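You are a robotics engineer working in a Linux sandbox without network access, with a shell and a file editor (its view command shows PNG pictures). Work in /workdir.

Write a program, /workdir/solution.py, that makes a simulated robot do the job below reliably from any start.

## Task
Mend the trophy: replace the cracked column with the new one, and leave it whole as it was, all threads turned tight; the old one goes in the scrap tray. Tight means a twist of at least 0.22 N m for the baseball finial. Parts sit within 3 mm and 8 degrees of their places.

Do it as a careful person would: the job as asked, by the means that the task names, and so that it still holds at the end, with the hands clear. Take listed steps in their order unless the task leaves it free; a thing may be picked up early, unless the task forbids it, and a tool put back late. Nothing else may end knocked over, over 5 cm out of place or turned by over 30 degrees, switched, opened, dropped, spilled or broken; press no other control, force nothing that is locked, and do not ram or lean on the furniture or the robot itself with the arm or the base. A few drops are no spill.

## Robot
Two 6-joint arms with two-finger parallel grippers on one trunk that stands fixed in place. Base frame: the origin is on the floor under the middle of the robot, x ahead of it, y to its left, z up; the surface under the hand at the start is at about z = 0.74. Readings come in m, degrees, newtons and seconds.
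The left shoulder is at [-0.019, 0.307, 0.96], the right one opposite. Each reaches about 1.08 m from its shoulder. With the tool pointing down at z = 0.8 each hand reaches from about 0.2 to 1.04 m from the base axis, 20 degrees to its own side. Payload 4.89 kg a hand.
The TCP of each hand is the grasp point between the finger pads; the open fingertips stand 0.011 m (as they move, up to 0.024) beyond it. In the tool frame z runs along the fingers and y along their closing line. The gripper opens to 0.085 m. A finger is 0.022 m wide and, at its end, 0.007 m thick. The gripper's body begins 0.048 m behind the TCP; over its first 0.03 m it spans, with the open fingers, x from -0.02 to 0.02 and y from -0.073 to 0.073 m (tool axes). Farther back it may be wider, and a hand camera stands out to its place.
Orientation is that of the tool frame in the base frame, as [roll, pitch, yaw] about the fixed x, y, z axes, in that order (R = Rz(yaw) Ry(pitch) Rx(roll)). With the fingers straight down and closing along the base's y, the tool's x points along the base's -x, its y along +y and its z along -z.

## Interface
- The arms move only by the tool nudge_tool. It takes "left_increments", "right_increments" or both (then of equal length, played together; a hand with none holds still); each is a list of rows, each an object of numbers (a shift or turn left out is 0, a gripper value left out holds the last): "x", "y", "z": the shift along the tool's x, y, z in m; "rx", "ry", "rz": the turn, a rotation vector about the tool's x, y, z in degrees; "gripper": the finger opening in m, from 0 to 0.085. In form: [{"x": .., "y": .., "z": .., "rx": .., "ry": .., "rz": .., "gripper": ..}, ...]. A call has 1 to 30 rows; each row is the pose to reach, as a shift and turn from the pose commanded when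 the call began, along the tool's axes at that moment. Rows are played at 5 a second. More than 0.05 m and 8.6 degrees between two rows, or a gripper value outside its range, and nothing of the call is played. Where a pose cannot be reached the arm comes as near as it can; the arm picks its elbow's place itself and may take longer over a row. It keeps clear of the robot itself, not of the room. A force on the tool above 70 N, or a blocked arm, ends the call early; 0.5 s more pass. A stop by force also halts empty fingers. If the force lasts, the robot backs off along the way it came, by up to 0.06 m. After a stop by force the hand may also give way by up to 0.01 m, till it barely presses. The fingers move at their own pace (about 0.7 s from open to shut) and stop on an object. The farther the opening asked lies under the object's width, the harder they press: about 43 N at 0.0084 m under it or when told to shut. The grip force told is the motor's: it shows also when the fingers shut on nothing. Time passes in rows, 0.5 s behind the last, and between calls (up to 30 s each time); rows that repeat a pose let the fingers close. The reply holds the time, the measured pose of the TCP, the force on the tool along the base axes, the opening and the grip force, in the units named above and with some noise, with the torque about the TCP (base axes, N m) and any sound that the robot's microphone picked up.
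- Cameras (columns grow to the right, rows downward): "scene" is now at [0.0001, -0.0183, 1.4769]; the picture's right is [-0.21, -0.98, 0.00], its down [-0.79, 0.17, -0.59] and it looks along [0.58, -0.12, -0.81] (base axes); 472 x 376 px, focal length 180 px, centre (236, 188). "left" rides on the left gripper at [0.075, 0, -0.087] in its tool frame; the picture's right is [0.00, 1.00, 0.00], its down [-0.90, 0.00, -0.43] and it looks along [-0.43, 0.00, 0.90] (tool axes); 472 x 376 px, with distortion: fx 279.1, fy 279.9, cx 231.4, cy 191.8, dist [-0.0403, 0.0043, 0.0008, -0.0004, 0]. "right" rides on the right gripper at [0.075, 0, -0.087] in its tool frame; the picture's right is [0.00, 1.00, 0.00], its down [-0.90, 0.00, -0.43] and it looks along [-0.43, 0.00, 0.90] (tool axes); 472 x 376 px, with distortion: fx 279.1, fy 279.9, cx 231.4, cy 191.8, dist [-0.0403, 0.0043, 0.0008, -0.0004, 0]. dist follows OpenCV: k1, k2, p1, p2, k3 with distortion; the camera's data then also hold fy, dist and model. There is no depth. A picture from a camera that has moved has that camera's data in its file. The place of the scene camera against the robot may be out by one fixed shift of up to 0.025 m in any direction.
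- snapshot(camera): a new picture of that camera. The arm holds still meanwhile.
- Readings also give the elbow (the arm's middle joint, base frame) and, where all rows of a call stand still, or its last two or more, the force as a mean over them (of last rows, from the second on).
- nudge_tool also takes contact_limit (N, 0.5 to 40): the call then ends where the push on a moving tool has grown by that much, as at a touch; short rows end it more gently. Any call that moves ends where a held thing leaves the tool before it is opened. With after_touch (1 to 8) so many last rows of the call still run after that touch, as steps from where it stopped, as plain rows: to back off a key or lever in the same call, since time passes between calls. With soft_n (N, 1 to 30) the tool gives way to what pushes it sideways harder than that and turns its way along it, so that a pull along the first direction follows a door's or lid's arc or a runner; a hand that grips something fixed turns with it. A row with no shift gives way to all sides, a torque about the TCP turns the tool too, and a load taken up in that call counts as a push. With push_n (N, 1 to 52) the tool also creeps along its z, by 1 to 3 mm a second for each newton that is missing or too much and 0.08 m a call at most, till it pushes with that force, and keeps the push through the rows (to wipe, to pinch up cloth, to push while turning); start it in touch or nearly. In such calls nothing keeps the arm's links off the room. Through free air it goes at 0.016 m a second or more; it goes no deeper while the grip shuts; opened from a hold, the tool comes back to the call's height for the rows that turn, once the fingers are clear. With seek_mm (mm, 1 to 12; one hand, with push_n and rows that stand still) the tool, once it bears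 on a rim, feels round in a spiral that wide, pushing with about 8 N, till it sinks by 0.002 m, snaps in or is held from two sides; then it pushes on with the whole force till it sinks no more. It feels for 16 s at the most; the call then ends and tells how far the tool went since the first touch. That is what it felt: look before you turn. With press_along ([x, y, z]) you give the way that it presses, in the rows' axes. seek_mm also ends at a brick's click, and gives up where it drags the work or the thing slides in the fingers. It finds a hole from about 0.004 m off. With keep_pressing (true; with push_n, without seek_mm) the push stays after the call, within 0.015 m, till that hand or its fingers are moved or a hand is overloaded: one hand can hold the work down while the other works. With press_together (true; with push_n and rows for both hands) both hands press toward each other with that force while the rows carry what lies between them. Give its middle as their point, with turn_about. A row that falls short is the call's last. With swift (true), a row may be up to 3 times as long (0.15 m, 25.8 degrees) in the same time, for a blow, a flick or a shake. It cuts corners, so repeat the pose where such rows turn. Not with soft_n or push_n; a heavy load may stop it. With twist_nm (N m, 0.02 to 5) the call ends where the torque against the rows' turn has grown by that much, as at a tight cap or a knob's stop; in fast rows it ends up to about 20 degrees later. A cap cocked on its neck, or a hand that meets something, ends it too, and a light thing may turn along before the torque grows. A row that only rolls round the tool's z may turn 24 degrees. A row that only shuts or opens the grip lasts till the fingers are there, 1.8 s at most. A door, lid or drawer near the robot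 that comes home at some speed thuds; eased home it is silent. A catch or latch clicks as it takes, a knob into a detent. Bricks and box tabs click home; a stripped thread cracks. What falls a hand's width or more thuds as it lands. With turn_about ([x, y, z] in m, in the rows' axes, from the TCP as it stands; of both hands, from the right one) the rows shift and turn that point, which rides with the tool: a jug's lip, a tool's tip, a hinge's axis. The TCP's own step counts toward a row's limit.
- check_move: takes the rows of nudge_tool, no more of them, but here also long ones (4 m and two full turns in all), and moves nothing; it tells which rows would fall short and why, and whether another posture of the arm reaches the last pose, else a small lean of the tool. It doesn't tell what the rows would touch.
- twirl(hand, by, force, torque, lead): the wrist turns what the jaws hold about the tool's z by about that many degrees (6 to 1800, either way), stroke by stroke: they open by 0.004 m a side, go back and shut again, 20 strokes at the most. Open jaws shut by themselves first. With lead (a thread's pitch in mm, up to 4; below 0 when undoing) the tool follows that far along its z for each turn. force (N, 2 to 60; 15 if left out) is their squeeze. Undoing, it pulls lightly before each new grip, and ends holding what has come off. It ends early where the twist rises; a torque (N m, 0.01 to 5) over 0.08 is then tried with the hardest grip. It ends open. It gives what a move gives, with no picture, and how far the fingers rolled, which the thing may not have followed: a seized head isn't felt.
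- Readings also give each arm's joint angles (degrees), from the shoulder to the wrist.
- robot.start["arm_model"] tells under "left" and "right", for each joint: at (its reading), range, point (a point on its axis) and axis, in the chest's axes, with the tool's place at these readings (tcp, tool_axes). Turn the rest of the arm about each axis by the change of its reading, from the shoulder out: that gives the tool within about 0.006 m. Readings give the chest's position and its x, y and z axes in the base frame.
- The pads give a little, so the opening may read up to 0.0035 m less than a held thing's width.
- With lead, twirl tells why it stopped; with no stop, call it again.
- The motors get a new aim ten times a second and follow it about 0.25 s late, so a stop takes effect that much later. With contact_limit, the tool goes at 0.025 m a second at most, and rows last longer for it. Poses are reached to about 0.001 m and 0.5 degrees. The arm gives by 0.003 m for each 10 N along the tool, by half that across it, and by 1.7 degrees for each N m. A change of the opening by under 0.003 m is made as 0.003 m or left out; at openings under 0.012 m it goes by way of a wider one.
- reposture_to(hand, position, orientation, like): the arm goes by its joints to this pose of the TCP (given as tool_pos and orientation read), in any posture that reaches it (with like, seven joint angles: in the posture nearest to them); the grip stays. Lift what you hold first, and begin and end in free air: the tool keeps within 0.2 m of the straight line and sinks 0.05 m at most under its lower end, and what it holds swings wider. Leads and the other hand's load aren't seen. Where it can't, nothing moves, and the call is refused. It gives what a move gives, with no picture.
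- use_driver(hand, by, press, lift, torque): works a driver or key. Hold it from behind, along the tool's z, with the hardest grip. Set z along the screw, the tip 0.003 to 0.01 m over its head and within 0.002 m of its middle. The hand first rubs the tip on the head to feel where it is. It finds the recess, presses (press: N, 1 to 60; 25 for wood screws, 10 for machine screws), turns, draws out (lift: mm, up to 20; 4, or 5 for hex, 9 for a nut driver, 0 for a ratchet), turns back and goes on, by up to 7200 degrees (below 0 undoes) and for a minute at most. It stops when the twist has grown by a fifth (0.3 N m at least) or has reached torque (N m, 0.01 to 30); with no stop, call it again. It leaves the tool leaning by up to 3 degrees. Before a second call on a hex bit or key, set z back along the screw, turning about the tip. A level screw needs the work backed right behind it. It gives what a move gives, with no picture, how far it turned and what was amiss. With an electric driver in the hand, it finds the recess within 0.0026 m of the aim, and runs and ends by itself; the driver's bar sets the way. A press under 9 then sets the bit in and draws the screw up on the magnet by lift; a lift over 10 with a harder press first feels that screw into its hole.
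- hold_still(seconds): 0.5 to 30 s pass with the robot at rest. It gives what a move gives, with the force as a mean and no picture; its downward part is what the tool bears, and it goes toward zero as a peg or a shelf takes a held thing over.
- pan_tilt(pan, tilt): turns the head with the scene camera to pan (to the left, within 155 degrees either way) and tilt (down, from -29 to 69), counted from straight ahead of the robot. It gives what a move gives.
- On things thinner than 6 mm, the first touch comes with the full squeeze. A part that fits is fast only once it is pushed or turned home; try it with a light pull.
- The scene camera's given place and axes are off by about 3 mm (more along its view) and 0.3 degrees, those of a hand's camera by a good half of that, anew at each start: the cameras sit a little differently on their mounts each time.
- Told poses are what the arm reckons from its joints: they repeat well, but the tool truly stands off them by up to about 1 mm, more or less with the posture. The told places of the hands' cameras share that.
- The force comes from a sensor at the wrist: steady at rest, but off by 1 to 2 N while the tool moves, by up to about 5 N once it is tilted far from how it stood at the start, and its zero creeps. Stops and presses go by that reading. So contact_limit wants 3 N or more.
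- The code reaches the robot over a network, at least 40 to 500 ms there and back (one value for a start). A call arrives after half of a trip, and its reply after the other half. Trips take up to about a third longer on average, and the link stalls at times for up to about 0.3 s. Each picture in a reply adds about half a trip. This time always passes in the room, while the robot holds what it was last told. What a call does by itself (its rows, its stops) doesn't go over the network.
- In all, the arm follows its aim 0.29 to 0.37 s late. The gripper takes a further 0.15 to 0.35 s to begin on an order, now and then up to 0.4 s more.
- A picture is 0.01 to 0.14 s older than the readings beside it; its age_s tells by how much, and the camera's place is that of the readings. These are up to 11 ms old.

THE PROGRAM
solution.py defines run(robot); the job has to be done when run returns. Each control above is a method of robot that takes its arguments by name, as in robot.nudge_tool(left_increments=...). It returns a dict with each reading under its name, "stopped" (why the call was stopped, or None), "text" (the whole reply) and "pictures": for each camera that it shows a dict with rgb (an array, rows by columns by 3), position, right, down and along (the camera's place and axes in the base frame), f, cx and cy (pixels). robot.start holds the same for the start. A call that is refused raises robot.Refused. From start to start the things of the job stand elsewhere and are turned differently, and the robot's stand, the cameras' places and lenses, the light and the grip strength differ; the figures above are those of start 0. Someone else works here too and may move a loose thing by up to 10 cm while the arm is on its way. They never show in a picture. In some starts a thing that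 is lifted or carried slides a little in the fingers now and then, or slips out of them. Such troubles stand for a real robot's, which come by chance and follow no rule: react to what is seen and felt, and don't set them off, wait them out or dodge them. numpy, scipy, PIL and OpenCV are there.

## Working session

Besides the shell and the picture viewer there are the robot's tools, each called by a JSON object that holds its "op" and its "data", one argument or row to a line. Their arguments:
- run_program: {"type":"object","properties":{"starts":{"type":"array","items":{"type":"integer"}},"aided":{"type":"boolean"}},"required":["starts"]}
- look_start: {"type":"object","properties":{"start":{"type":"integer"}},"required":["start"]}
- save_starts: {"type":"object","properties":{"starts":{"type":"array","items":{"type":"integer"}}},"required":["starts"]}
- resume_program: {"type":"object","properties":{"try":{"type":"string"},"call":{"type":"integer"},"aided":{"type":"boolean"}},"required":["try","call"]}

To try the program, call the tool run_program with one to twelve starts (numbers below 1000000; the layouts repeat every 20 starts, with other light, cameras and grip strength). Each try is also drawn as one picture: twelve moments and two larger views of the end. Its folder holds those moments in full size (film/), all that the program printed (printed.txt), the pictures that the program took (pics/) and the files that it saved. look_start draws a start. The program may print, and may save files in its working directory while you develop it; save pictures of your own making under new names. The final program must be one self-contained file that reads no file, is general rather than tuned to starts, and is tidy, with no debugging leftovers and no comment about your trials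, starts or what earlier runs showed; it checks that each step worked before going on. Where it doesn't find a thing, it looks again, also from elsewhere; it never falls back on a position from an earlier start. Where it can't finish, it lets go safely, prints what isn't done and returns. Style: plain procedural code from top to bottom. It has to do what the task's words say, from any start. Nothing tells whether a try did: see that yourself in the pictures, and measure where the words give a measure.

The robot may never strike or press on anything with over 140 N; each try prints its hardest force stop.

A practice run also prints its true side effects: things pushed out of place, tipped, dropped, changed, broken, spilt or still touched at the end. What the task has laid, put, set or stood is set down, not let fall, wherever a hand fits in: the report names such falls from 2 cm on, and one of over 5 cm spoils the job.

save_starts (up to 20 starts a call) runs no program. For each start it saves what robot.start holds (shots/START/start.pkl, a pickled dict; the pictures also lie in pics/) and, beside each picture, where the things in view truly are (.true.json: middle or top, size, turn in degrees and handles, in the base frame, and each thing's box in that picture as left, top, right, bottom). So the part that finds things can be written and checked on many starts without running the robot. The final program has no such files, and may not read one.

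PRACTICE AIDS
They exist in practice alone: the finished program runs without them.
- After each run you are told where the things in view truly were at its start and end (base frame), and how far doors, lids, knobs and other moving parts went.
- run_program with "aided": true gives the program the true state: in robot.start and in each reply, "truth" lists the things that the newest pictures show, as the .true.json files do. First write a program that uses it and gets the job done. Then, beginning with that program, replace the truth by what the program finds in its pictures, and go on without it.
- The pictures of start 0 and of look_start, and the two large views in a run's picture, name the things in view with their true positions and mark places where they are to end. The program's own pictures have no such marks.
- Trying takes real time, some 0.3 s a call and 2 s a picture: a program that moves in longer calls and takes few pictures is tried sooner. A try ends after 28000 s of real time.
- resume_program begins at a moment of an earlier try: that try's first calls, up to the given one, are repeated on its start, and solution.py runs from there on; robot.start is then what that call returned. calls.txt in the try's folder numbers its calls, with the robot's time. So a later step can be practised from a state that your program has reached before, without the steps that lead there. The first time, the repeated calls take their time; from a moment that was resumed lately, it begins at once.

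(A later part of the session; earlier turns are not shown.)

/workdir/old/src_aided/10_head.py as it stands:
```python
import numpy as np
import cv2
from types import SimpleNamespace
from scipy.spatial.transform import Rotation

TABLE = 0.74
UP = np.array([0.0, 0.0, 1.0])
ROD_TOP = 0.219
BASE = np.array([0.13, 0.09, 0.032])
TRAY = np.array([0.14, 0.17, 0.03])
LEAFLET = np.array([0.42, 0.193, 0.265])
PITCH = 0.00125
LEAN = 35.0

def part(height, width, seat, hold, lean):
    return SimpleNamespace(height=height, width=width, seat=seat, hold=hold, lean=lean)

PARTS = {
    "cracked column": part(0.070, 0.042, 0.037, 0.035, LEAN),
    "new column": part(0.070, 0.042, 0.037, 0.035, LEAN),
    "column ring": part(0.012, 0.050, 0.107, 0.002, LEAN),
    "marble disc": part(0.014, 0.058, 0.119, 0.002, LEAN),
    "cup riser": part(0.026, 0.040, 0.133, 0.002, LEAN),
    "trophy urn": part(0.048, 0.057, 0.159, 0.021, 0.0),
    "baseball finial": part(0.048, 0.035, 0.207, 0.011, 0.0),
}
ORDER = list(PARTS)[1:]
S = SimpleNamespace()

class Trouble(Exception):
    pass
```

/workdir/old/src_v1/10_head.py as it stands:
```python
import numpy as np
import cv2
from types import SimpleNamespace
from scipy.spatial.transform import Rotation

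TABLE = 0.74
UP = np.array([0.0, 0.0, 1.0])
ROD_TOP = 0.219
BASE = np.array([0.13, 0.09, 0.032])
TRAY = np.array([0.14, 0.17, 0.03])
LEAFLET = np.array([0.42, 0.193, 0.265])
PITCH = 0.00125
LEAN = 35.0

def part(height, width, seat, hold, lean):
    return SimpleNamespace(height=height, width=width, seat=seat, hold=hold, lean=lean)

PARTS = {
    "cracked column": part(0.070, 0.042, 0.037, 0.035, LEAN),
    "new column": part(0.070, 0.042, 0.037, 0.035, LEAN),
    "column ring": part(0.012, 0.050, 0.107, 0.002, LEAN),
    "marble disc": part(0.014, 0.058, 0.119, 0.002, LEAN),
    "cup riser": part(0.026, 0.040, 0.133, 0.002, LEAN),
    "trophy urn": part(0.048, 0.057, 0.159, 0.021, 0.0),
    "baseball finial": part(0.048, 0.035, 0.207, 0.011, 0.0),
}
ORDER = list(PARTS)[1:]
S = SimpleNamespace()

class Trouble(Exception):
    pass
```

```bash
cd /workdir; cat src/10_head.py src/50_find.py
```

```text
"""Mends the trophy: takes it apart down to the cracked column, scraps that, and builds it up on the new one."""
from collections import Counter
from itertools import product
from types import SimpleNamespace

import cv2
import numpy as np
from scipy.spatial.transform import Rotation

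TABLE = 0.74
UP = np.array([0.0, 0.0, 1.0])
ROD_TOP = 0.219
PITCH, THREAD = 0.00125, 0.008
BASE = np.array([0.13, 0.09, 0.032])
TOP = np.array([0.71, 1.28, 0.0])
TRAY = np.array([0.14, 0.17, 0.03])
TRAY_FLOOR = 0.004
LEAFLET = np.array([0.42, 0.193, 0.265])
LEANS = (-65.0, 45.0)  # how far the hand can lean near the table
APPROACH = 0.08
UNFIT = 1e5  # the cost of a pose that cannot be used

OLD, NEW, RING, DISC, RISER, URN, FINIAL = (
    "cracked column", "new column", "column ring", "marble disc", "cup riser", "urn", "finial")
WHOLE = [NEW, RING, DISC, RISER, URN, FINIAL]

# What is known of the robot and the table as the job goes on.
S = SimpleNamespace()


class Trouble(Exception):
    """A step did not work."""


# ---------------------------------------------------------------- the parts

def wrap(angle, period=360.0):
    return (angle + period / 2) % period - period / 2


def flat(heading):
    a = np.radians(heading)
    return np.stack([np.cos(a), np.sin(a), 0 * a], -1)


def unit(v):
    return v / np.maximum(np.linalg.norm(v, axis=-1, keepdims=True), 1e-9)


def turned(yaw):
    return np.column_stack([flat(yaw), flat(yaw + 90), UP])


def bearing(v):
    return np.degrees(np.arctan2(v[..., 1], v[..., 0]))


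def circle(radius, height, count=10):
    return radius * flat(np.arange(count) * 360.0 / count) + height * UP


def rectangle(length, width, height, count=5):
    t = np.linspace(-1, 1, count)
    sides = [(t, 0 * t + s) for s in (-1, 1)] + [(0 * t + s, t) for s in (-1, 1)]
    return np.vstack([np.stack([u * length / 2, v * width / 2, 0 * t + height], -1) for u, v in sides])


def lathe(colour, outline, seat=0, waist=0, hold=0, lean=0.0):
    """A round solid from its outline (radius, height), going up from the foot; lengths are given in mm.
    seat is the height of its foot in the trophy, waist the height at which it is widest. In the usual
    grip the fingers lean by lean and their lowest corner is at the height hold."""
    outline = np.array(outline, float) / 1000
    outline = np.vstack([[0, outline[0, 1]], outline, [0, outline[-1, 1]]])
    step = np.diff(outline, axis=0)
    normal = unit(step[:, ::-1] * [1, -1])
    bend = np.degrees(np.arccos(np.clip((normal[1:] * normal[:-1]).sum(1), -1, 1)))
    rings, walls = [], []
    for i, (radius, height) in enumerate(outline[1:-1]):
        count = max(int(radius / 0.0004), 16)
        drawn = not 0.5 < bend[i] < 40  # sharp corners show as lines, and so do bands on a straight wall
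        rings += [(radius, height, *normal[i], *normal[i + 1], drawn, 360.0 * k / count) for k in range(count)]
    for start, along, out in zip(outline, step, normal):
        count = int(np.linalg.norm(along) / 0.0025 + 0.7) if abs(out[0]) > 0.05 else 0
        walls += [(*(start + along * (k + 0.5) / count), *out, side) for k in range(count) for side in (-1, 1)]
    heights = np.linspace(outline[0, 1], outline[-1, 1], 100)
    radii = np.interp(np.clip(heights, heights[0] + 1e-6, heights[-1] - 1e-6), outline[:, 1], outline[:, 0])
    return SimpleNamespace(
        colour=colour, outline=outline, rings=np.array(rings).T, walls=np.array(walls).T, heights=heights,
        radii=radii, height=heights[-1], width=2 * radii.max(), two_faced=np.abs(radii - radii[::-1]).max() < 0.001,
        seat=seat / 1000, waist=waist / 1000, hold=hold / 1000, lean=lean)


COLUMN = [(6.4, 0), (20, 0), (20.9, 1), (20.9, 3.9), (20.9, 8.1), (20.9, 61.9), (20.9, 66.1), (20.9, 69), (20, 70),
          (6.4, 70)]
BALL = [(17.75 * np.sin(a), 30.4 - 17.75 * np.cos(a)) for a in np.radians(np.linspace(28, 172, 12))]
SHAPES = {
    OLD: lathe("dark", COLUMN, seat=37, waist=35, hold=35, lean=35.0),
    NEW: lathe("blue", COLUMN, seat=37, waist=35, hold=35, lean=35.0),
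    RING: lathe("gold", [(6.4, 0), (22, 0), (24.65, 2), (24.65, 10), (22, 12), (6.4, 12)],
                seat=107, waist=6, lean=27.0),
    DISC: lathe("white", [(6.4, 0), (27.3, 0), (28.9, 1.5), (28.9, 12.5), (27.3, 14), (6.4, 14)],
                seat=119, waist=7, lean=27.0),
    RISER: lathe("gold", [(6.4, 0), (19.8, 0), (19.8, 9), (10.8, 14), (10.8, 22.5), (14.9, 24), (14.9, 26), (6.4, 26)],
                 seat=133, waist=6, lean=27.0),
    URN: lathe("gold", [(6.4, 0), (15, 0), (14.5, 2), (12, 5.5), (18.5, 11), (24.7, 21), (28.3, 38), (20, 43.6),
                        (12, 47.2), (9, 48), (6.4, 48)], seat=159, waist=36, hold=21),
    FINIAL: lathe("gold", [(3, 0), (12.9, 0), (12.9, 8.7), (8.2, 12.3)] + BALL, seat=207, waist=30.4, hold=11),
    "cup": lathe("gold", [(25.9, 32), (25.9, 34), (22.5, 37)]),
    "rod": lathe(None, [(2.9, 37), (2.9, 196), (2.9, 217.6), (1.9, 218.6)]),
}
# Points along the middle of the urn's two handles.
HANDLES = np.array([(side * r, 0, z) for side in (-1, 1) for r, z in
                    [(31, 34.5), (36, 35), (41, 33), (43, 29), (42.5, 24), (39, 19), (33, 15.5), (27, 14)]]) / 1000


def body(name, foot, axes=np.eye(3)):
    """A part somewhere: the middle of its underside, and its axes. The marble base has no round shape."""
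    return SimpleNamespace(name=name, shape=SHAPES.get(name), foot=np.array(foot, float), axes=axes)


def middle(thing):
    return thing.foot + thing.axes[:, 2] * thing.shape.height / 2


def tilt(thing):
    return np.degrees(np.arctan2(np.hypot(*thing.axes[:2, 2]), thing.axes[2, 2]))


def underside(thing):
    """The height of a part's lowest point."""
    radii, heights = thing.shape.outline.T
    return thing.foot[2] + (heights * thing.axes[2, 2] - radii * np.hypot(*thing.axes[:2, 2])).min()


def seat(name):
    return np.array([*S.trophy[:2], TABLE + SHAPES[name].seat + S.unscrewed * (name == FINIAL)])


def trophy_bodies():
    axes = turned(S.trophy[2])
    return [body("base", seat("rod"), axes)] + [body(name, seat(name), axes) for name in ["cup", "rod"] + S.stack]


# ---------------------------------------------------------------- telling where the parts are

def in_hand(position, axes):
    """The held part in the base frame, with the tool at a pose."""
    return body(S.held.name, position + axes @ S.held.foot, axes @ S.held.axes)


def note_grip(thing, position, axes):
    """Notes how a part lies in the hand."""
    S.held = body(thing.name, axes.T @ (thing.foot - position), axes.T @ thing.axes)
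    if thing.shape.two_faced and S.held.axes[2, 2] > 0:
        S.held = flipped(S.held)


def flipped(thing):
    return body(thing.name, thing.foot + thing.shape.height * thing.axes[:, 2], thing.axes * [-1, 1, -1])


def others_than(view, bodies):
    """The known things that may hide some bodies in a picture."""
    known = trophy_bodies() + list(S.loose.values()) + ([in_hand(*view.tool)] if S.held else [])
    return [thing for thing in known if thing.name not in [own.name for own in bodies]]


def likeness(views, bodies, others):
    return np.mean([[1, 1, -1] @ agreement(view, bodies, others)[:, 0] for view in views])


def note_trophy(bodies):
    yaw = S.trophy[2] + wrap(bearing(bodies[0].axes[:, 0]) - S.trophy[2], 180)
    S.trophy = np.array([*bodies[0].foot[:2], yaw])


def turn_base(views, turns):
    """Corrects the trophy's yaw by one of some turns, if the pictures show its base."""
    others = others_than(views[0], trophy_bodies()[:1])
    scores = [likeness(views, [body("base", seat("rod"), turned(S.trophy[2] + turn))], others) for turn in turns]
    if max(scores) > 0.9:
        S.trophy[2] += turns[np.argmax(scores)]


def see_trophy(view):
    """Whether the trophy shows near its known place, which is then corrected."""
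    turn_base([view], np.arange(-30, 31, 2.0))
    bodies = trophy_bodies()
    others = others_than(view, bodies)
    bodies, share = fit([view], slide([view], bodies, others, 0.009)[0], others, [0.002, 0.002, 0, 0, 0, 0.01])
    LOG("see_trophy", (bodies[0].foot[:2] - S.trophy[:2]) * 1000, bearing(bodies[0].axes[:, 0]), share, likeness([view], bodies, others))
    if share < 0.52 or likeness([view], bodies, others) < 0.7:
        return False
    note_trophy(bodies)
    return True


def with_handles(views, thing, others, trust=0.002):
    """The urn, turned about its axis to where its handles show; any other part as it is.
    trust tells how much a degree of turning counts against a sighting."""
    if thing.name != URN:
        return thing
    yaws = np.arange(-90.0, 90.0)
    axes = thing.axes @ np.array([turned(yaw) for yaw in yaws])
    along = np.vstack([np.gradient(half, axis=0) for half in np.split(HANDLES, 2)])
    points, along = [np.einsum("yij,kj->yki", axes, v).reshape(-1, 3) for v in (HANDLES, along)]
    points += thing.foot
    scores = -trust * np.abs(yaws)
    for view in views:
        across = 0.0045 * unit(np.cross(along, points - view.position))
        on, left, right = [sample(view.maps["gold"], project(view, points + side * across)) for side in (0, 1, -1)]
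        score = (on - (left + right) / 2) * shown(view, points, [thing, *others])
        scores += np.convolve(score.reshape(len(yaws), -1).sum(1), np.ones(3) / 3, "same")
    LOG("handles", yaws[scores.argmax()], scores.max())
    return body(URN, thing.foot, axes[scores.argmax()]) if scores.max() > 0.8 else thing


def see_part(view, thing):
    """The part as it shows near where it is thought to lie, or None."""
    others = others_than(view, [thing])
    leeway = [0.003, 0.003, 0, 0, 0, 0] if tilt(thing) < 1 else [0.003, 0.003, 0.0002, 0.002, 0.002, 0.05]
    starts = [thing], slide([view], [thing], others, 0.015)[0]
    bodies, share = max((fit([view], start, others, leeway) for start in starts), key=lambda result: result[1])
    LOG("see_part", thing.name, (bodies[0].foot - thing.foot) * 1000, share, likeness([view], bodies, others))
    if share < 0.45 or likeness([view], bodies, others) < 0.55:
        return None
    return with_handles([view], bodies[0], others)


def alike(first, second, shift, angle):
    """Whether two sightings of a part differ by less than a shift and a tilt."""
    return (np.linalg.norm(middle(first) - middle(second)) < shift
            and first.axes[:, 2] @ second.axes[:, 2] > np.cos(np.radians(angle)))


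def see_held(view):
    """Whether the held part shows in the fingers. Notes how it lies there, for it may have slid."""
    thing, axes = in_hand(*view.tool), view.tool[1]
    ray, hinge = unit(middle(thing) - view.position), axes[:, 1]
    def jumps(depths, shifts, turns):
        return [(a * ray + b * np.cross(ray, hinge), turn * hinge) for a, b, turn in product(depths, shifts, turns)]
    near = jumps((-0.004, 0, 0.004), (-0.001, 0.001), (-0.05, 0, 0.05))
    for first in (jumps([0], np.linspace(-0.008, 0.008, 9), (-0.12, 0, 0.12)),
                 jumps((-0.006, 0, 0.006, 0.012, 0.018), np.linspace(-0.015, 0.015, 13), (-0.4, 0, 0.4)),
                 jumps((0, 0.01), np.linspace(-0.02, 0.02, 15), np.linspace(-1.8, 1.8, 19))):
        (seen,), share = best_fit([view], [thing], [], [0.003, 0.0003, 0.003, 0.01, 0.03, 0], axes, first, near, near)
        LOG("see_held", thing.name, (middle(seen) - middle(thing)) @ axes * 1000, np.degrees(np.cross(thing.axes[:, 2], seen.axes[:, 2]) @ axes), share)
        if share > (0.5 if thing.name == DISC else 0.62):
            if thing.name == FINIAL and alike(seen, thing, 0.003, 4.5):  # a ball shows little of its depth and tilt
                (seen,), _ = fit([view], [thing], [], [0.003, 0.003, 0, 0, 0, 0])
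            note_grip(with_handles([view], seen, [], 0.12), *view.tool)
            return True
    return False


def on_rod(view, name):
    """Whether a part shows on the rod, on top of the others. Notes the finial's height."""
    below = [thing for thing in trophy_bodies() if thing.name != name]
    if abs(max(thing.foot[2] + thing.shape.height for thing in below[1:] if thing.name != "rod")
           - TABLE - SHAPES[name].seat) > 0.001:
        return False
    start, loose = np.array([*S.trophy[:2], TABLE + SHAPES[name].seat]), name == FINIAL
    aside = np.linspace(-0.002, 0.002, 3)
    shifts = np.outer(np.linspace(0, THREAD, 5), UP) if loose else np.array(list(product(aside, aside, [0])))
    jumps, leeway = [(shift, (0, 0, 0)) for shift in shifts], [0.0003, 0.0003, 0.003 * loose, 0, 0, 0]
    bodies, share = best_fit([view], [body(name, start)], below, leeway, np.eye(3), jumps)
    LOG("on_rod", name, (bodies[0].foot - start) * 1000, share, likeness([view], bodies, below))
    if share < 0.48 or likeness([view], bodies, below) < 0.45:
        return False
    if loose:
        S.unscrewed = np.clip(bodies[0].foot[2] - start[2], 0, THREAD)
    return True


def along_sight(view, points, height):
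    """Where the lines of sight through some points have a given height."""
    rays = points - view.position
    return view.position + rays * (height - view.position[2]) / rays[..., 2:]


def patches(view, name, spot):
    """Places where a picture shows a part's colour that no known thing accounts for; first those that are
    of the right size and near a spot."""
    shape, step, found = SHAPES[name], 0.004, []
    grid = table_grid(step)
    pixels = project(view, grid)
    colour = sample(view.maps[shape.colour], pixels) * (inland(grid) > 0.015)
    colour *= ((grid - view.position) @ view.axes[:, 2] > 0.05) & (pixels[..., 1] < 0.58 * view.size[1])  # no fingers
    for height in np.arange(TABLE, min(TABLE + 0.28, view.position[2]), 0.012):
        left = colour > 0.4
        colour[left] *= distance(along_sight(view, grid[left], height), ("table", name)) > 0.006
    angles = step ** 2 * (view.position[2] - TABLE) / np.linalg.norm(grid - view.position, axis=-1) ** 3
    for level in (0.4, 0.9):
        mask = cv2.morphologyEx((colour > level).astype(np.uint8), cv2.MORPH_CLOSE, np.ones((3, 3), np.uint8))
        count, labels = cv2.connectedComponents(cv2.morphologyEx(mask, cv2.MORPH_OPEN, np.ones((3, 3), np.uint8)))
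        for patch in (labels == label for label in range(1, count)):
            place = np.average(grid[patch], 0, angles[patch])
            place = along_sight(view, place, TABLE + min(shape.height, shape.width) / 2)
            area = angles[patch].sum() * ((place - view.position) ** 2).sum()
            size = area / (shape.width * max(shape.width, shape.height))
            if 0.1 < size < 3 and all(np.linalg.norm(place - other) > 0.02 for _, other in found):
                found.append((abs(np.log(size / 0.8)) + 4 * np.linalg.norm((place - spot)[:2]), place))
    return [place for _, place in sorted(found, key=lambda item: item[0])]


def blueness(views, thing):
    """The share of a part's surface that is deep blue, as the new column is and the faded one is not."""
    points = [circle(radius, height, 24) for radius, height in zip(thing.shape.radii[::9], thing.shape.heights[::9])]
    points = thing.foot + np.vstack(points) @ thing.axes.T
    blue = [sample(view.maps["blue"], project(view, points))[shown(view, points, [thing])] for view in views]
    return (np.concatenate([*blue, [0]]) > 0.99).mean()


def identify(views, name, spots):
    """The part as it lies, any way up, if the pictures show it near their spots; else None."""
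    shape, guesses = SHAPES[name], []
    others = others_than(views[0], [body(name, spots[0])])
    near_base = max(box_gaps(spots[0], S.trophy, BASE)[:2]) < 0.015
    for floor, tip in product((0, BASE[2])[:1 + near_base], range(0, 91 if shape.two_faced else 181, 15)):
        for yaw in np.linspace(0, 360, int(20 * np.sin(np.radians(tip))) + 1, endpoint=False):
            thing = body(name, np.zeros(3), turned(yaw) @ Rotation.from_euler("y", tip, degrees=True).as_matrix())
            height = TABLE + floor + middle(thing)[2] - underside(thing)
            thing.foot += np.mean([along_sight(*pair, height) for pair in zip(views, spots)], axis=0) - middle(thing)
            guesses.append(slide(views, [thing], others, 0.02))
    guesses.sort(key=lambda guess: -guess[1])
    leeway = [0.003, 0.003, 0.003, 0.1, 0.1, 0.1]
    fits = [fit(views, fit(views, bodies, others, leeway)[0], others, leeway) for bodies, _ in guesses[:16]]
    bodies, share = max(fits, key=lambda result: result[1] + 0.3 * likeness(views, result[0], others))
    jumps = [(sign * 0.002 * axis, (0, 0, 0)) for sign in (-1, 1) for axis in np.eye(3)]
    jumps += [(np.zeros(3), 0.1 * flat(yaw)) for yaw in range(0, 360, 45)]
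    (thing,), share = best_fit(views, bodies, others, leeway, np.eye(3), [(0, (0, 0, 0))] + jumps, jumps)
    LOG("identify", name, middle(thing), tilt(thing), underside(thing), share, likeness(views, [thing], others), blueness(views, thing))
    pale = name == DISC
    if share < 0.57 or likeness(views, [thing], others) < 0.95 - 0.3 * pale or underside(thing) < TABLE - 0.006:
        return None
    if distance(middle(thing), ("table", "tray", name)) < 0:  # that is a piece of something else
        return None
    if name == OLD and blueness(views, thing) > 0.2 or name == NEW and blueness(views, thing) < 0.03:
        return None
    if shape.two_faced and tilt(thing) > 90:
        thing = flipped(thing)
    if tilt(thing) < 6 and abs(thing.foot[2] - TABLE) < 0.003:
        thing = body(name, [*middle(thing)[:2], TABLE])
    return with_handles(views, thing, others)
```

```bash
cd /workdir; cat src/60_job.py
```

```text
# ---------------------------------------------------------------- looking around

def look_at(spot, distances=(0.34,), anew=False):
    """A picture of a spot by the empty hand's camera, or from where the hand is if it cannot get there."""
    pose = viewpoint(np.array(spot, float), distances, anew)
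    if pose is not None:
        travel(pose, 0.085)
    return look()


def overviews(spot):
    """Pictures of a spot from two sides, and then of the whole table, going outward from there."""
    places = [S.table[:2] + place for place in product((-0.17, 0.08), (-0.42, -0.14, 0.14, 0.42))]
    places.sort(key=lambda place: np.linalg.norm(place - spot[:2]))
    for number, (x, y) in enumerate([spot[:2]] * 2 + places):
        yield look_at([x, y, TABLE], (0.36, 0.42), anew=number == 1)


def survey():
    """Parks the left arm, and finds the table and what stands on it with the head's camera."""
    position, axes = told_pose("left")
    shift = axes.T @ (np.array([0.40, 0.50, 1.20]) - position)
    count = int(np.ceil(np.linalg.norm(shift) / 0.045))
    S.reply = S.robot.nudge_tool(left_increments=[row(shift * (i + 1) / count) for i in range(count)])
    finders = {"table": find_table, "leaflet": find_leaflet, "tray": find_tray, "trophy": find_trophy}
    view = make_view(S.robot.start, "scene")
    for y, pan in ((-0.55, -12), (-0.6, 5), (0.1, -25), (-0.55, -12), (None, None)):
        for name in list(finders):
            setattr(S, name, finders[name](view))
            if getattr(S, name) is not None:
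                del finders[name]
        LOG("survey", S.table, S.leaflet, S.tray, S.trophy)
        if y is None or not finders:
            break
        travel(upright_pose([0.42, y, 1.22], 0))
        S.reply = S.robot.pan_tilt(pan=pan, tilt=52)
        view = look("scene")
    for name in set(finders) - {"leaflet"}:
        raise Trouble(f"the {name} was not found")
    make_view(S.robot.start, "right")
    rough = S.trophy.copy()
    locate_trophy()
    offset = np.append((S.trophy - rough)[:2], 0)  # by this much the head's camera is out
    for place in (S.table, S.leaflet, S.tray):
        if place is not None and np.linalg.norm(offset) < 0.04:
            place += offset


def locate_trophy():
    """Measures the trophy's place from above, and with it how the hand's camera is mounted. Gives a picture."""
    loose = list(S.loose.values())
    for view in overviews(S.trophy):
        results = []
        for radius in (0.04, 0.13):
            bodies = trophy_bodies()
            for share in (1, 0.25, 0.08):
                bodies, score = slide([view], bodies, loose, share * radius)
            results.append((score, bodies))
        score, bodies = max(results, key=lambda result: result[0])
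        LOG("locate", score)
        if score < 0.7:
            continue
        note_trophy(bodies)
        views, mounting = [view], S.mounting
        for height, roll in ((0.29, -110), (0.29, 25), (0.28, 160)):
            travel(upright_pose(seat("rod") + height * UP, roll), 0.085)
            views.append(look())
        for _ in range(3):
            turn_base(views, np.arange(-90, 90, 3.0))
            bodies, share = fit(views, trophy_bodies(), loose, [0.005, 0.005, 0, 0, 0, 0.05],
                                camera_leeway=[0.002] * 3 + [0.0007] * 3)
            note_trophy(bodies)
            LOG("calibrate", S.trophy, share, S.mounting * 1000)
            if share > 0.68:
                break
        if share > 0.55:
            return views[-1]
        S.mounting = mounting
    raise Trouble("the trophy was not found")


def locate_tray():
    for view in overviews(S.tray):
        place = find_tray(view)
        if place is not None:
            S.tray = place
            LOG("tray", place)
            return
    raise Trouble("the scrap tray was not found")


def inspect(name, spot):
    """Looks at a spot from two sides. Tells whether the part lies there, and notes how."""
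    views, spots = [], []
    for anew in (False, True):
        views.append(look_at(spot, (0.11, 0.16, 0.22, 0.3), anew))
        nearby = [patch for patch in patches(views[-1], name, spot) if np.linalg.norm(patch - spot) < 0.07]
        spot = nearby[0] if nearby else spot
        spots.append(spot)
    thing = identify(views, name, spots)
    if thing is not None:
        S.loose[name] = thing
    return thing is not None


def search(name):
    """Finds a part whose place is not known, beginning where it went missing."""
    tried = []
    on_base = [seat("cup") + side * 0.045 * flat(S.trophy[2]) + 0.045 * UP for side in (-1, 1)]
    for number, view in enumerate(overviews(S.spot)):
        for patch in patches(view, name, S.spot)[:3] + on_base * (number == 1 and S.mishaps > 0):
            if all(np.linalg.norm(patch - other) > 0.025 for other in tried):
                tried.append(patch)
                if inspect(name, patch):
                    return
    raise Trouble(f"the {name} was not found")


# ---------------------------------------------------------------- handling the parts

def over_rod():
    return seat("rod") + (ROD_TOP + 0.016) * UP


def check_trophy():
    view = look()
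    if not see_trophy(view):
        raise Trouble("the trophy is not as it was expected")
    return view


def grasp(thing, width):
    if not close_to(width):
        raise Trouble(f"the fingers missed the {thing.name}")
    note_grip(thing, *told_pose())


def set_down(spot):
    """Sets the held part down on the table or in the tray, as upright as the grip allows."""
    heading, name = placing(spot)[0], S.held.name
    travel(carry_poses(spot + 0.04 * UP, heading))
    view = look()
    height = 0.02 if see_held(view) and not S.in_doubt else 0.04
    if spot[2] > TABLE:
        around = spot + circle(0.04, 0, 24)
        around = around[shown(view, around, [in_hand(*view.tool)])]
        if (sample(view.maps["red"], project(view, around)) < 0.3).sum() > len(around) / 4:
            raise Trouble("the scrap tray is not below the hand")
    follow(leg(pose_of(*S.aim), nearest_turn(carry_poses(spot + height * UP, heading))))
    if feel(-(height + 0.006) * UP, 4, slack=0.009) > height:
        raise Trouble(f"something is in the way of the {name}")
    thing = in_hand(*told_pose())
    open_to(wide())
    shift_by(-APPROACH * S.aim[1][:, 2])
    thing = see_part(look(), body(name, [*middle(thing)[:2], spot[2]], turned(bearing(thing.axes[:, 0]))))
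    if thing is None:
        raise Trouble(f"the {name} does not stand where it was set down")
    S.loose[name] = thing


def nearest_turn(pose):
    heading = pose_of(*S.aim)[3]
    return np.r_[pose[:3], heading + wrap(pose[3] - heading), pose[4:]]


def check_loose(name):
    """Looks for a loose part where it was. Gives how far it is from there."""
    before = S.loose.pop(name)
    thing = see_part(look(), before)
    if thing is None:
        raise Trouble(f"the {name} is not where it was")
    S.loose[name] = thing
    twist = Rotation.from_matrix(before.axes.T @ thing.axes).magnitude()
    return middle(thing) - middle(before), np.degrees(twist)


def take_up(name):
    """Lifts a loose part. Tells whether it is held in the usual grip."""
    for _ in range(4):
        plan = plan_grip(S.loose[name])
        if plan is None:
            gaps = {other: body_distance(middle(S.loose[name]), S.loose[other]) for other in S.loose if other != name}
            S.obstacle = min((other for other in gaps if gaps[other] < 0.1), key=gaps.get, default=None)
            del S.loose[name]  # it is looked for anew
            raise Trouble(f"the fingers cannot get at the {name}")
        pose, width, opening, usual = plan
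        way = -way_back(pose)
        travel(shifted(pose, -way), opening)
        moved, twist = check_loose(name)
        if np.linalg.norm(moved) < 0.008 and twist < 5:
            break
    else:
        raise Trouble(f"the {name} does not lie still")
    pose = shifted(pose, moved)
    trim(pose[:3] - way)
    shift_by(0.4 * way)
    left = feel(pose[:3] - told_pose()[0], 6)
    if np.linalg.norm(check_loose(name)[0]) > 0.005 or left > 0.004:
        raise Trouble(f"the fingers do not go round the {name}")
    trim(pose[:3])
    grasp(S.loose.pop(name), width)
    shift_by(0.04 * UP, 0.01)
    see_held(look())
    return usual


def fetch(name):
    """Takes up a loose part, upright and in the usual grip. One that lies otherwise is first stood up."""
    for _ in range(5):
        if take_up(name):
            return
        set_down(parking_place())
    raise Trouble(f"the {name} does not get upright")


def take_off(name):
    """Lifts the uppermost part off the rod."""
    rise = over_rod() - seat(name)
    thing = body(name, seat(name), turned(S.trophy[2]))
    opening = min(thing.shape.width + 0.026, 0.085)
    if name == URN:
        travel(upright_pose(over_rod() + 0.04 * UP, wrist_roll()), opening)
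        thing = with_handles([check_trophy()], thing, [])
    poses, cost = usual_grips(thing)
    best, cost = choose(poses, rise, opening, ["trophy"], cost)
    if cost >= UNFIT:
        raise Trouble(f"the hand cannot get at the {name}")
    if name == URN and flat(poses[best, 3]) @ thing.axes[:, 0] < 0:  # the side that suits the hand counts as the front
        S.trophy[2] += 180
        thing.axes = thing.axes @ turned(180)
    offset = poses[best, :3] - seat(name)
    travel(shifted(poses[best], rise), opening)
    check_trophy()
    trim(over_rod() + offset)
    shift_by(0.03 * UP - rise)
    check_trophy()
    trim(seat(name) + offset + 0.03 * UP)
    if feel(-0.03 * UP, 6) > 0.004:
        raise Trouble(f"something is in the fingers' way beside the {name}")
    trim(seat(name) + offset)
    grasp(body(name, seat(name), thing.axes), thing.shape.width)
    S.stack.pop()
    if feel(rise, 12) > 0.005:
        raise Trouble(f"the {name} does not come up the rod")
    view = look()
    see_trophy(view)
    see_held(view)


def bring_over_rod(heading):
    """Brings the held part upright over the rod's tip, by sight of both. heading is a function,
    since the part may turn out to lie otherwise in the hand."""
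    name = S.held.name
    travel(carry_poses(over_rod() + 0.02 * UP + 0.03 * flat(heading() + 90) - 0.03 * flat(heading()), heading()))
    if not see_held(check_trophy()):
        raise Trouble(f"the {name} cannot be made out in the fingers")
    for _ in range(3):
        pose = carry_poses(over_rod(), heading())
        if tilt(in_hand(*frame(pose))) > 1.5:
            raise Trouble(f"the {name} lies too crooked in the fingers")
        travel(pose)
        before = S.held
        see_held(look())
        if alike(S.held, before, 0.002, 2.0) and abs(wrap(heading() - pose[3])) < 3.5:
            return
    raise Trouble(f"the {name} does not stay put in the fingers")


def lower_onto_rod(depth):
    """Lowers the held part gently until the rod is some depth inside it. Where it lands on the rod's tip
    instead, tries all around that place."""
    foot, heading = S.held.foot, pose_of(*S.aim)[3]
    for miss in np.vstack([np.zeros(3), circle(0.0015, 0, 6), circle(0.003, 0, 8)]):
        S.held.foot = foot + miss @ S.aim[1]
        above = carry_poses(seat("rod") + (ROD_TOP + 0.004) * UP, heading)[:3]
        trim(above)
        feel(-(depth + 0.009) * UP, 3, step=0.001)
        LOG("probe", miss * 1000, (in_hand(*told_pose()).foot - seat("rod") - ROD_TOP * UP) * 1000)
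        if rod_inside() > depth:
            return
        shift_by((above[2] - told_pose()[0][2]) * UP)
    raise Trouble(f"the {S.held.name} does not go onto the rod")


def rod_inside():
    """How far the held part's underside is below the rod's tip."""
    return TABLE + ROD_TOP - in_hand(*told_pose()).foot[2]


def urn_heading():
    """The heading that has the held urn's handles along the base."""
    return S.trophy[2] - bearing(in_hand(*frame(carry_poses(over_rod(), 0.0))).axes[:, 0])


def put_on(name):
    """Slides the held part down the rod to its place."""
    turns = np.arange(0.0, 360.0, 180 if name == URN else 10)
    start = urn_heading if name == URN else float
    best, cost = choose(carry_poses(seat(name), start() + turns), over_rod() - seat(name), wide(), ["trophy"],
                        turns * (name == URN))
    if cost >= UNFIT:
        raise Trouble(f"the hand cannot bring the {name} to its place")
    bring_over_rod(lambda: start() + turns[best])
    lower_onto_rod(0.008)
    length = ROD_TOP - SHAPES[name].seat
    feel((rod_inside() - length + 0.006) * UP, 10)
    if feel((rod_inside() - length - 0.005) * UP, 5, slack=0.0075, step=0.002) > 0.011:
        raise Trouble(f"the {name} does not go down the rod")
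    open_to(wide())
    S.stack.append(name)
    shift_by(over_rod() - seat(name) + 0.01 * UP)


# ---------------------------------------------------------------- the finial's thread

def grip_finial(roll, low=False):
    """Takes the finial on the rod by its ball. Low, the fingertips also bear on the urn."""
    position = usual_grips(body(FINIAL, seat(FINIAL)))[0][0, :3]
    if told_pose()[0][2] < position[2] - 0.005:
        trim(position)
    if abs(roll - wrist_roll()) > 2:
        roll_by(roll - wrist_roll())
    if low:
        open_to(0.042)
        trim(position - 0.009 * UP)
        shift_by(-0.012 * UP, 0.002, contact_limit=8)
    else:
        trim(position)
    if not close_to(SHAPES[FINIAL].width):
        raise Trouble("the fingers missed the finial")


def let_go_finial():
    play([row((0, 0, -0.0003 * S.reply["right_force"][2]))])
    open_to(0.048)
    S.aim = told_pose()


def lower_over_finial(roll):
    travel(upright_pose(seat("rod") + 0.29 * UP, roll), 0.06)
    check_trophy()
    position = usual_grips(body(FINIAL, seat(FINIAL)))[0][0, :3]
    trim(np.r_[position[:2], told_pose()[0][2]])
    if feel(position - told_pose()[0], 6) > 0.004:
        raise Trouble("something is in the fingers' way beside the finial")


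def twists(angle, count, limit=np.inf, **options):
    """Turns in small steps, till the torque passes a limit at the latest. Gives the torque after each step."""
    torques = []
    while len(torques) < count and max(torques, default=0) < limit and abs(wrist_roll() + angle) < 168:
        roll_by(angle, **options)
        torques.append(abs(S.reply["right_wrist_torque"][2]))
    return torques


def loosen():
    """Breaks the tight finial loose, pressing the trophy to the table. A stubborn one would turn the whole
    trophy along, and is taken in the low grip, which presses harder."""
    for low in (False, True) * 4 + (False,):
        grip_finial(160, low)
        play([row((0, 0, 0.003 if low else 0.004))] * 2)
        torques = twists(-8, 5, np.inf if low else 0.25)
        LOG("loosen", low, torques)
        let_go_finial()
        if not low and len(torques) == 5 and np.mean(torques[-2:]) < 0.16:
            S.tight = False
            return
    raise Trouble("the finial does not come loose")


def unscrew():
    """Undoes the finial and lifts it off. Until the thread is nearly out, the trophy is pressed to the table."""
    lower_over_finial(160)
    if S.tight:
        loosen()
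    play([row()] * 3)
    weightless = S.reply["right_mean force"][2]
    for _ in range(13):
        grip_finial(165)
        S.unscrewed = min(S.unscrewed + PITCH * 330 / 360, THREAD)
        if S.unscrewed < THREAD - 0.002:
            play([row()] * 2, push_n=15)
            roll_by(-330, push_n=15)
            let_go_finial()
            continue
        roll_by(-330, -PITCH * 330 / 360)
        for pulls in (1, 2, 3):
            play([row((0, 0, -0.0015))] * 3)
            if S.reply["right_mean force"][2] < weightless - 2.0:
                break
        else:
            note_grip(body(FINIAL, seat(FINIAL) + 0.0045 * UP), *told_pose())
            S.stack.pop()
            if feel(0.025 * UP, 6) > 0.005:
                raise Trouble("the finial does not come off the rod")
            see_trophy(look())
            return
        play([row((0, 0, 0.0015 * pulls))])
        open_to(0.048)
    raise Trouble("the finial does not come off its thread")


def start_thread():
    """Sets the held finial on the rod and gives it a first turn about its own axis."""
    bring_over_rod(lambda: upright_pose(over_rod(), -160)[3])
    if abs(pose_of(*S.aim)[4]) > 8:
        raise Trouble("the finial lies too crooked in the fingers")
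    lower_onto_rod(0.0023)
    foot = seat("rod") + (ROD_TOP - rod_inside()) * UP
    follow(carry_poses(foot, pose_of(*S.aim)[3] - np.arange(0, 321, 8.0)), push_n=5, twist_nm=0.25)
    LOG("finial turned", rod_inside())
    if rod_inside() < 0.003:
        raise Trouble("the finial does not take the thread")
    S.unscrewed = THREAD - PITCH
    let_go_finial()
    S.stack.append(FINIAL)
    shift_by(0.045 * UP)


def screw_home():
    """Screws the finial home, pressing the trophy to the table, until the torque is well over what is asked."""
    lower_over_finial(-165)
    for _ in range(14):
        grip_finial(-165)
        push, step, limit = (15, 12, 0.15) if S.unscrewed < 0.003 else (5, 23.5, 0.2)
        play([row()] * 2, push_n=push)
        stopped = roll_by(330, step=step, twist_nm=limit, push_n=push)
        S.unscrewed = max(S.unscrewed - PITCH * (wrist_roll() + 165) / 360, 0.0)
        torques = twists(8, 5, push_n=15) if stopped else []
        LOG("torques", torques)
        let_go_finial()
        if len(torques) >= 4 and sorted(torques)[-2] > 0.3:
            S.tight = True
            open_to(0.085)
            shift_by(0.05 * UP)
            return
    raise Trouble("the finial does not get tight")


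# ---------------------------------------------------------------- the job

def scrapped():
    thing = S.loose.get(OLD)
    return bool(thing) and max(box_gaps(middle(thing), S.tray, TRAY)[:2]) < -0.015 and underside(thing) < TABLE + 0.012


def lost_parts():
    return [name for name in [OLD] + WHOLE if name not in S.stack and name not in S.loose]


def clear_away(name):
    """Takes the uppermost part off the trophy and stands it on the table."""
    unscrew() if name == FINIAL else take_off(name)
    set_down(parking_place())


def move_aside(name):
    """Moves a loose part that lies in the way of another."""
    S.obstacle = None
    take_up(name)
    set_down(parking_place())


def scrap(name):
    """Stands the cracked column in the tray."""
    S.fallen = None
    locate_tray()
    take_off(name) if name in S.stack else fetch(name)
    set_down(np.array([*S.tray[:2], TABLE + TRAY_FLOOR]))


def check_seated(name, slack):
    """Makes sure that a part sits in its place, and that the urn's handles lie along the base."""
    view = check_trophy()
    if not on_rod(view, name):
        raise Trouble(f"the {name} is not seen in its place")
    if URN in S.stack:
        urn = body(URN, seat(URN), turned(S.trophy[2]))
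        if abs(wrap(bearing(with_handles([view], urn, others_than(view, [urn])).axes[:, 0]) - S.trophy[2])) > slack:
            S.unwanted = URN
            raise Trouble("the urn's handles do not lie along the base")


def mount(name):
    """Puts the next part on the trophy."""
    S.unwanted = S.fallen = None
    fetch(name)
    if name == FINIAL:
        start_thread()
    else:
        put_on(name)
        check_seated(name, 4.5)


def tighten(name):
    """Turns the finial tight, and makes sure that it has come down onto the urn."""
    screw_home()
    reckoned = S.unscrewed
    check_seated(name, 6.5)
    if S.unscrewed > (0.002 if reckoned > 0.002 else 0.0035):
        S.unwanted = name
        raise Trouble("the finial got tight before it was home")


def back_off():
    """Gets the hand clear, and sets down what it holds."""
    position, axes = told_pose()
    S.aim = position, axes
    if not S.held and S.reply["right_gripper_width"] < 0.06:
        open_to(min(S.reply["right_gripper_width"] + 0.026, 0.085))
    if S.trophy is not None:
        lowest = in_hand(position, axes).foot if S.held else position - 0.04 * UP
        at_rod = np.linalg.norm(lowest[:2] - S.trophy[:2]) < 0.04
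        rise = (over_rod()[2] if at_rod else TABLE + (0.04 if S.held else 0.1)) - lowest[2]
        if rise > 0.002 and feel(rise * UP, 8) > 0.01 and S.held and at_rod:
            S.stack.append(S.held.name)
            open_to(wide())
            feel(rise * UP, 8)
    if S.held:
        set_down(parking_place())


def regroup(name):
    """After a mishap with a part: gets clear, and finds out anew how the trophy stands."""
    back_off()
    view = look_at(seat("rod") + 0.1 * UP, (0.2, 0.24))
    S.stack += [lost for lost in lost_parts() if on_rod(view, lost)][:1]
    if not see_trophy(view):
        view = locate_trophy()
    if S.stack[-1:] == [name] and not on_rod(view, name):
        S.stack.pop()
    if S.fallen in S.stack and S.unwanted is None:  # it has slid down the rod, and is put on anew
        S.unwanted = S.fallen
    S.in_doubt = None


def next_step():
    """The step that comes next as things stand, and the part that it is about."""
    if S.in_doubt:
        return regroup, S.in_doubt
    if lost_parts():
        return search, lost_parts()[0]
    if S.obstacle:
        return move_aside, S.obstacle
    if S.unwanted in S.stack and S.stack[-1] != OLD:
        return clear_away, S.stack[-1]
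    if not scrapped() or S.fallen == OLD:
        return scrap, OLD
    if S.stack != WHOLE:
        return mount, WHOLE[len(S.stack)]
    if not S.tight:
        return tighten, FINIAL
    return None, None


def mend():
    """Does step after step until the job is done or one of them has failed too often."""
    failures = Counter()
    S.spot = S.trophy
    while True:
        step, name = next_step()
        if step is None:
            return
        LOG("STEP", step.__name__, name)
        try:
            step(name)
        except Trouble as trouble:
            print(f"Mishap: {trouble}.")
            LOG("TROUBLE", trouble)
            failures[step, name] += 1
            if failures[step, name] > (2 if step is search else 7):
                raise
            if step not in (regroup, search):
                S.spot = told_pose()[0]
            S.blocked = S.blocked[-5:] + [pose_of(*told_pose())]
            S.in_doubt, S.mishaps = name, S.mishaps + 1


def run(robot):
    S.robot, S.reply = robot, robot.start
    S.arm, S.aim = measure_arm(robot.start), told_pose()
    position, axes = camera_of(robot.start["pictures"]["right"])
    S.camera = S.aim[1].T @ (position - S.aim[0]), S.aim[1].T @ axes
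    S.mounting, S.table_tone, S.blocked, S.mishaps = np.zeros(6), {}, [], 0
    S.table = S.leaflet = S.tray = S.trophy = S.held = S.fallen = S.in_doubt = S.obstacle = None
    S.stack, S.loose, S.unwanted = [OLD] + WHOLE[1:], {}, OLD
    S.tight, S.unscrewed = True, 0.0

    try:
        survey()
        mend()
        print("The trophy is mended, and the cracked column is in the scrap tray.")
    except (Trouble, robot.Refused) as trouble:
        undone = ["scrapping the cracked column"] * (not scrapped())
        undone += [f"mounting the {name}" for name in WHOLE if name not in S.stack or OLD in S.stack]
        print(f"Stopped: {trouble}. Not done: {', '.join(undone + ['the last tightening and check'])}.")
    for _ in range(3):
        try:
            back_off()
            shift_by(max(TABLE + 0.38 - told_pose()[0][2], 0.001) * UP)
            return
        except Trouble as trouble:
            print(f"The hand did not get clear: {trouble}.")
```

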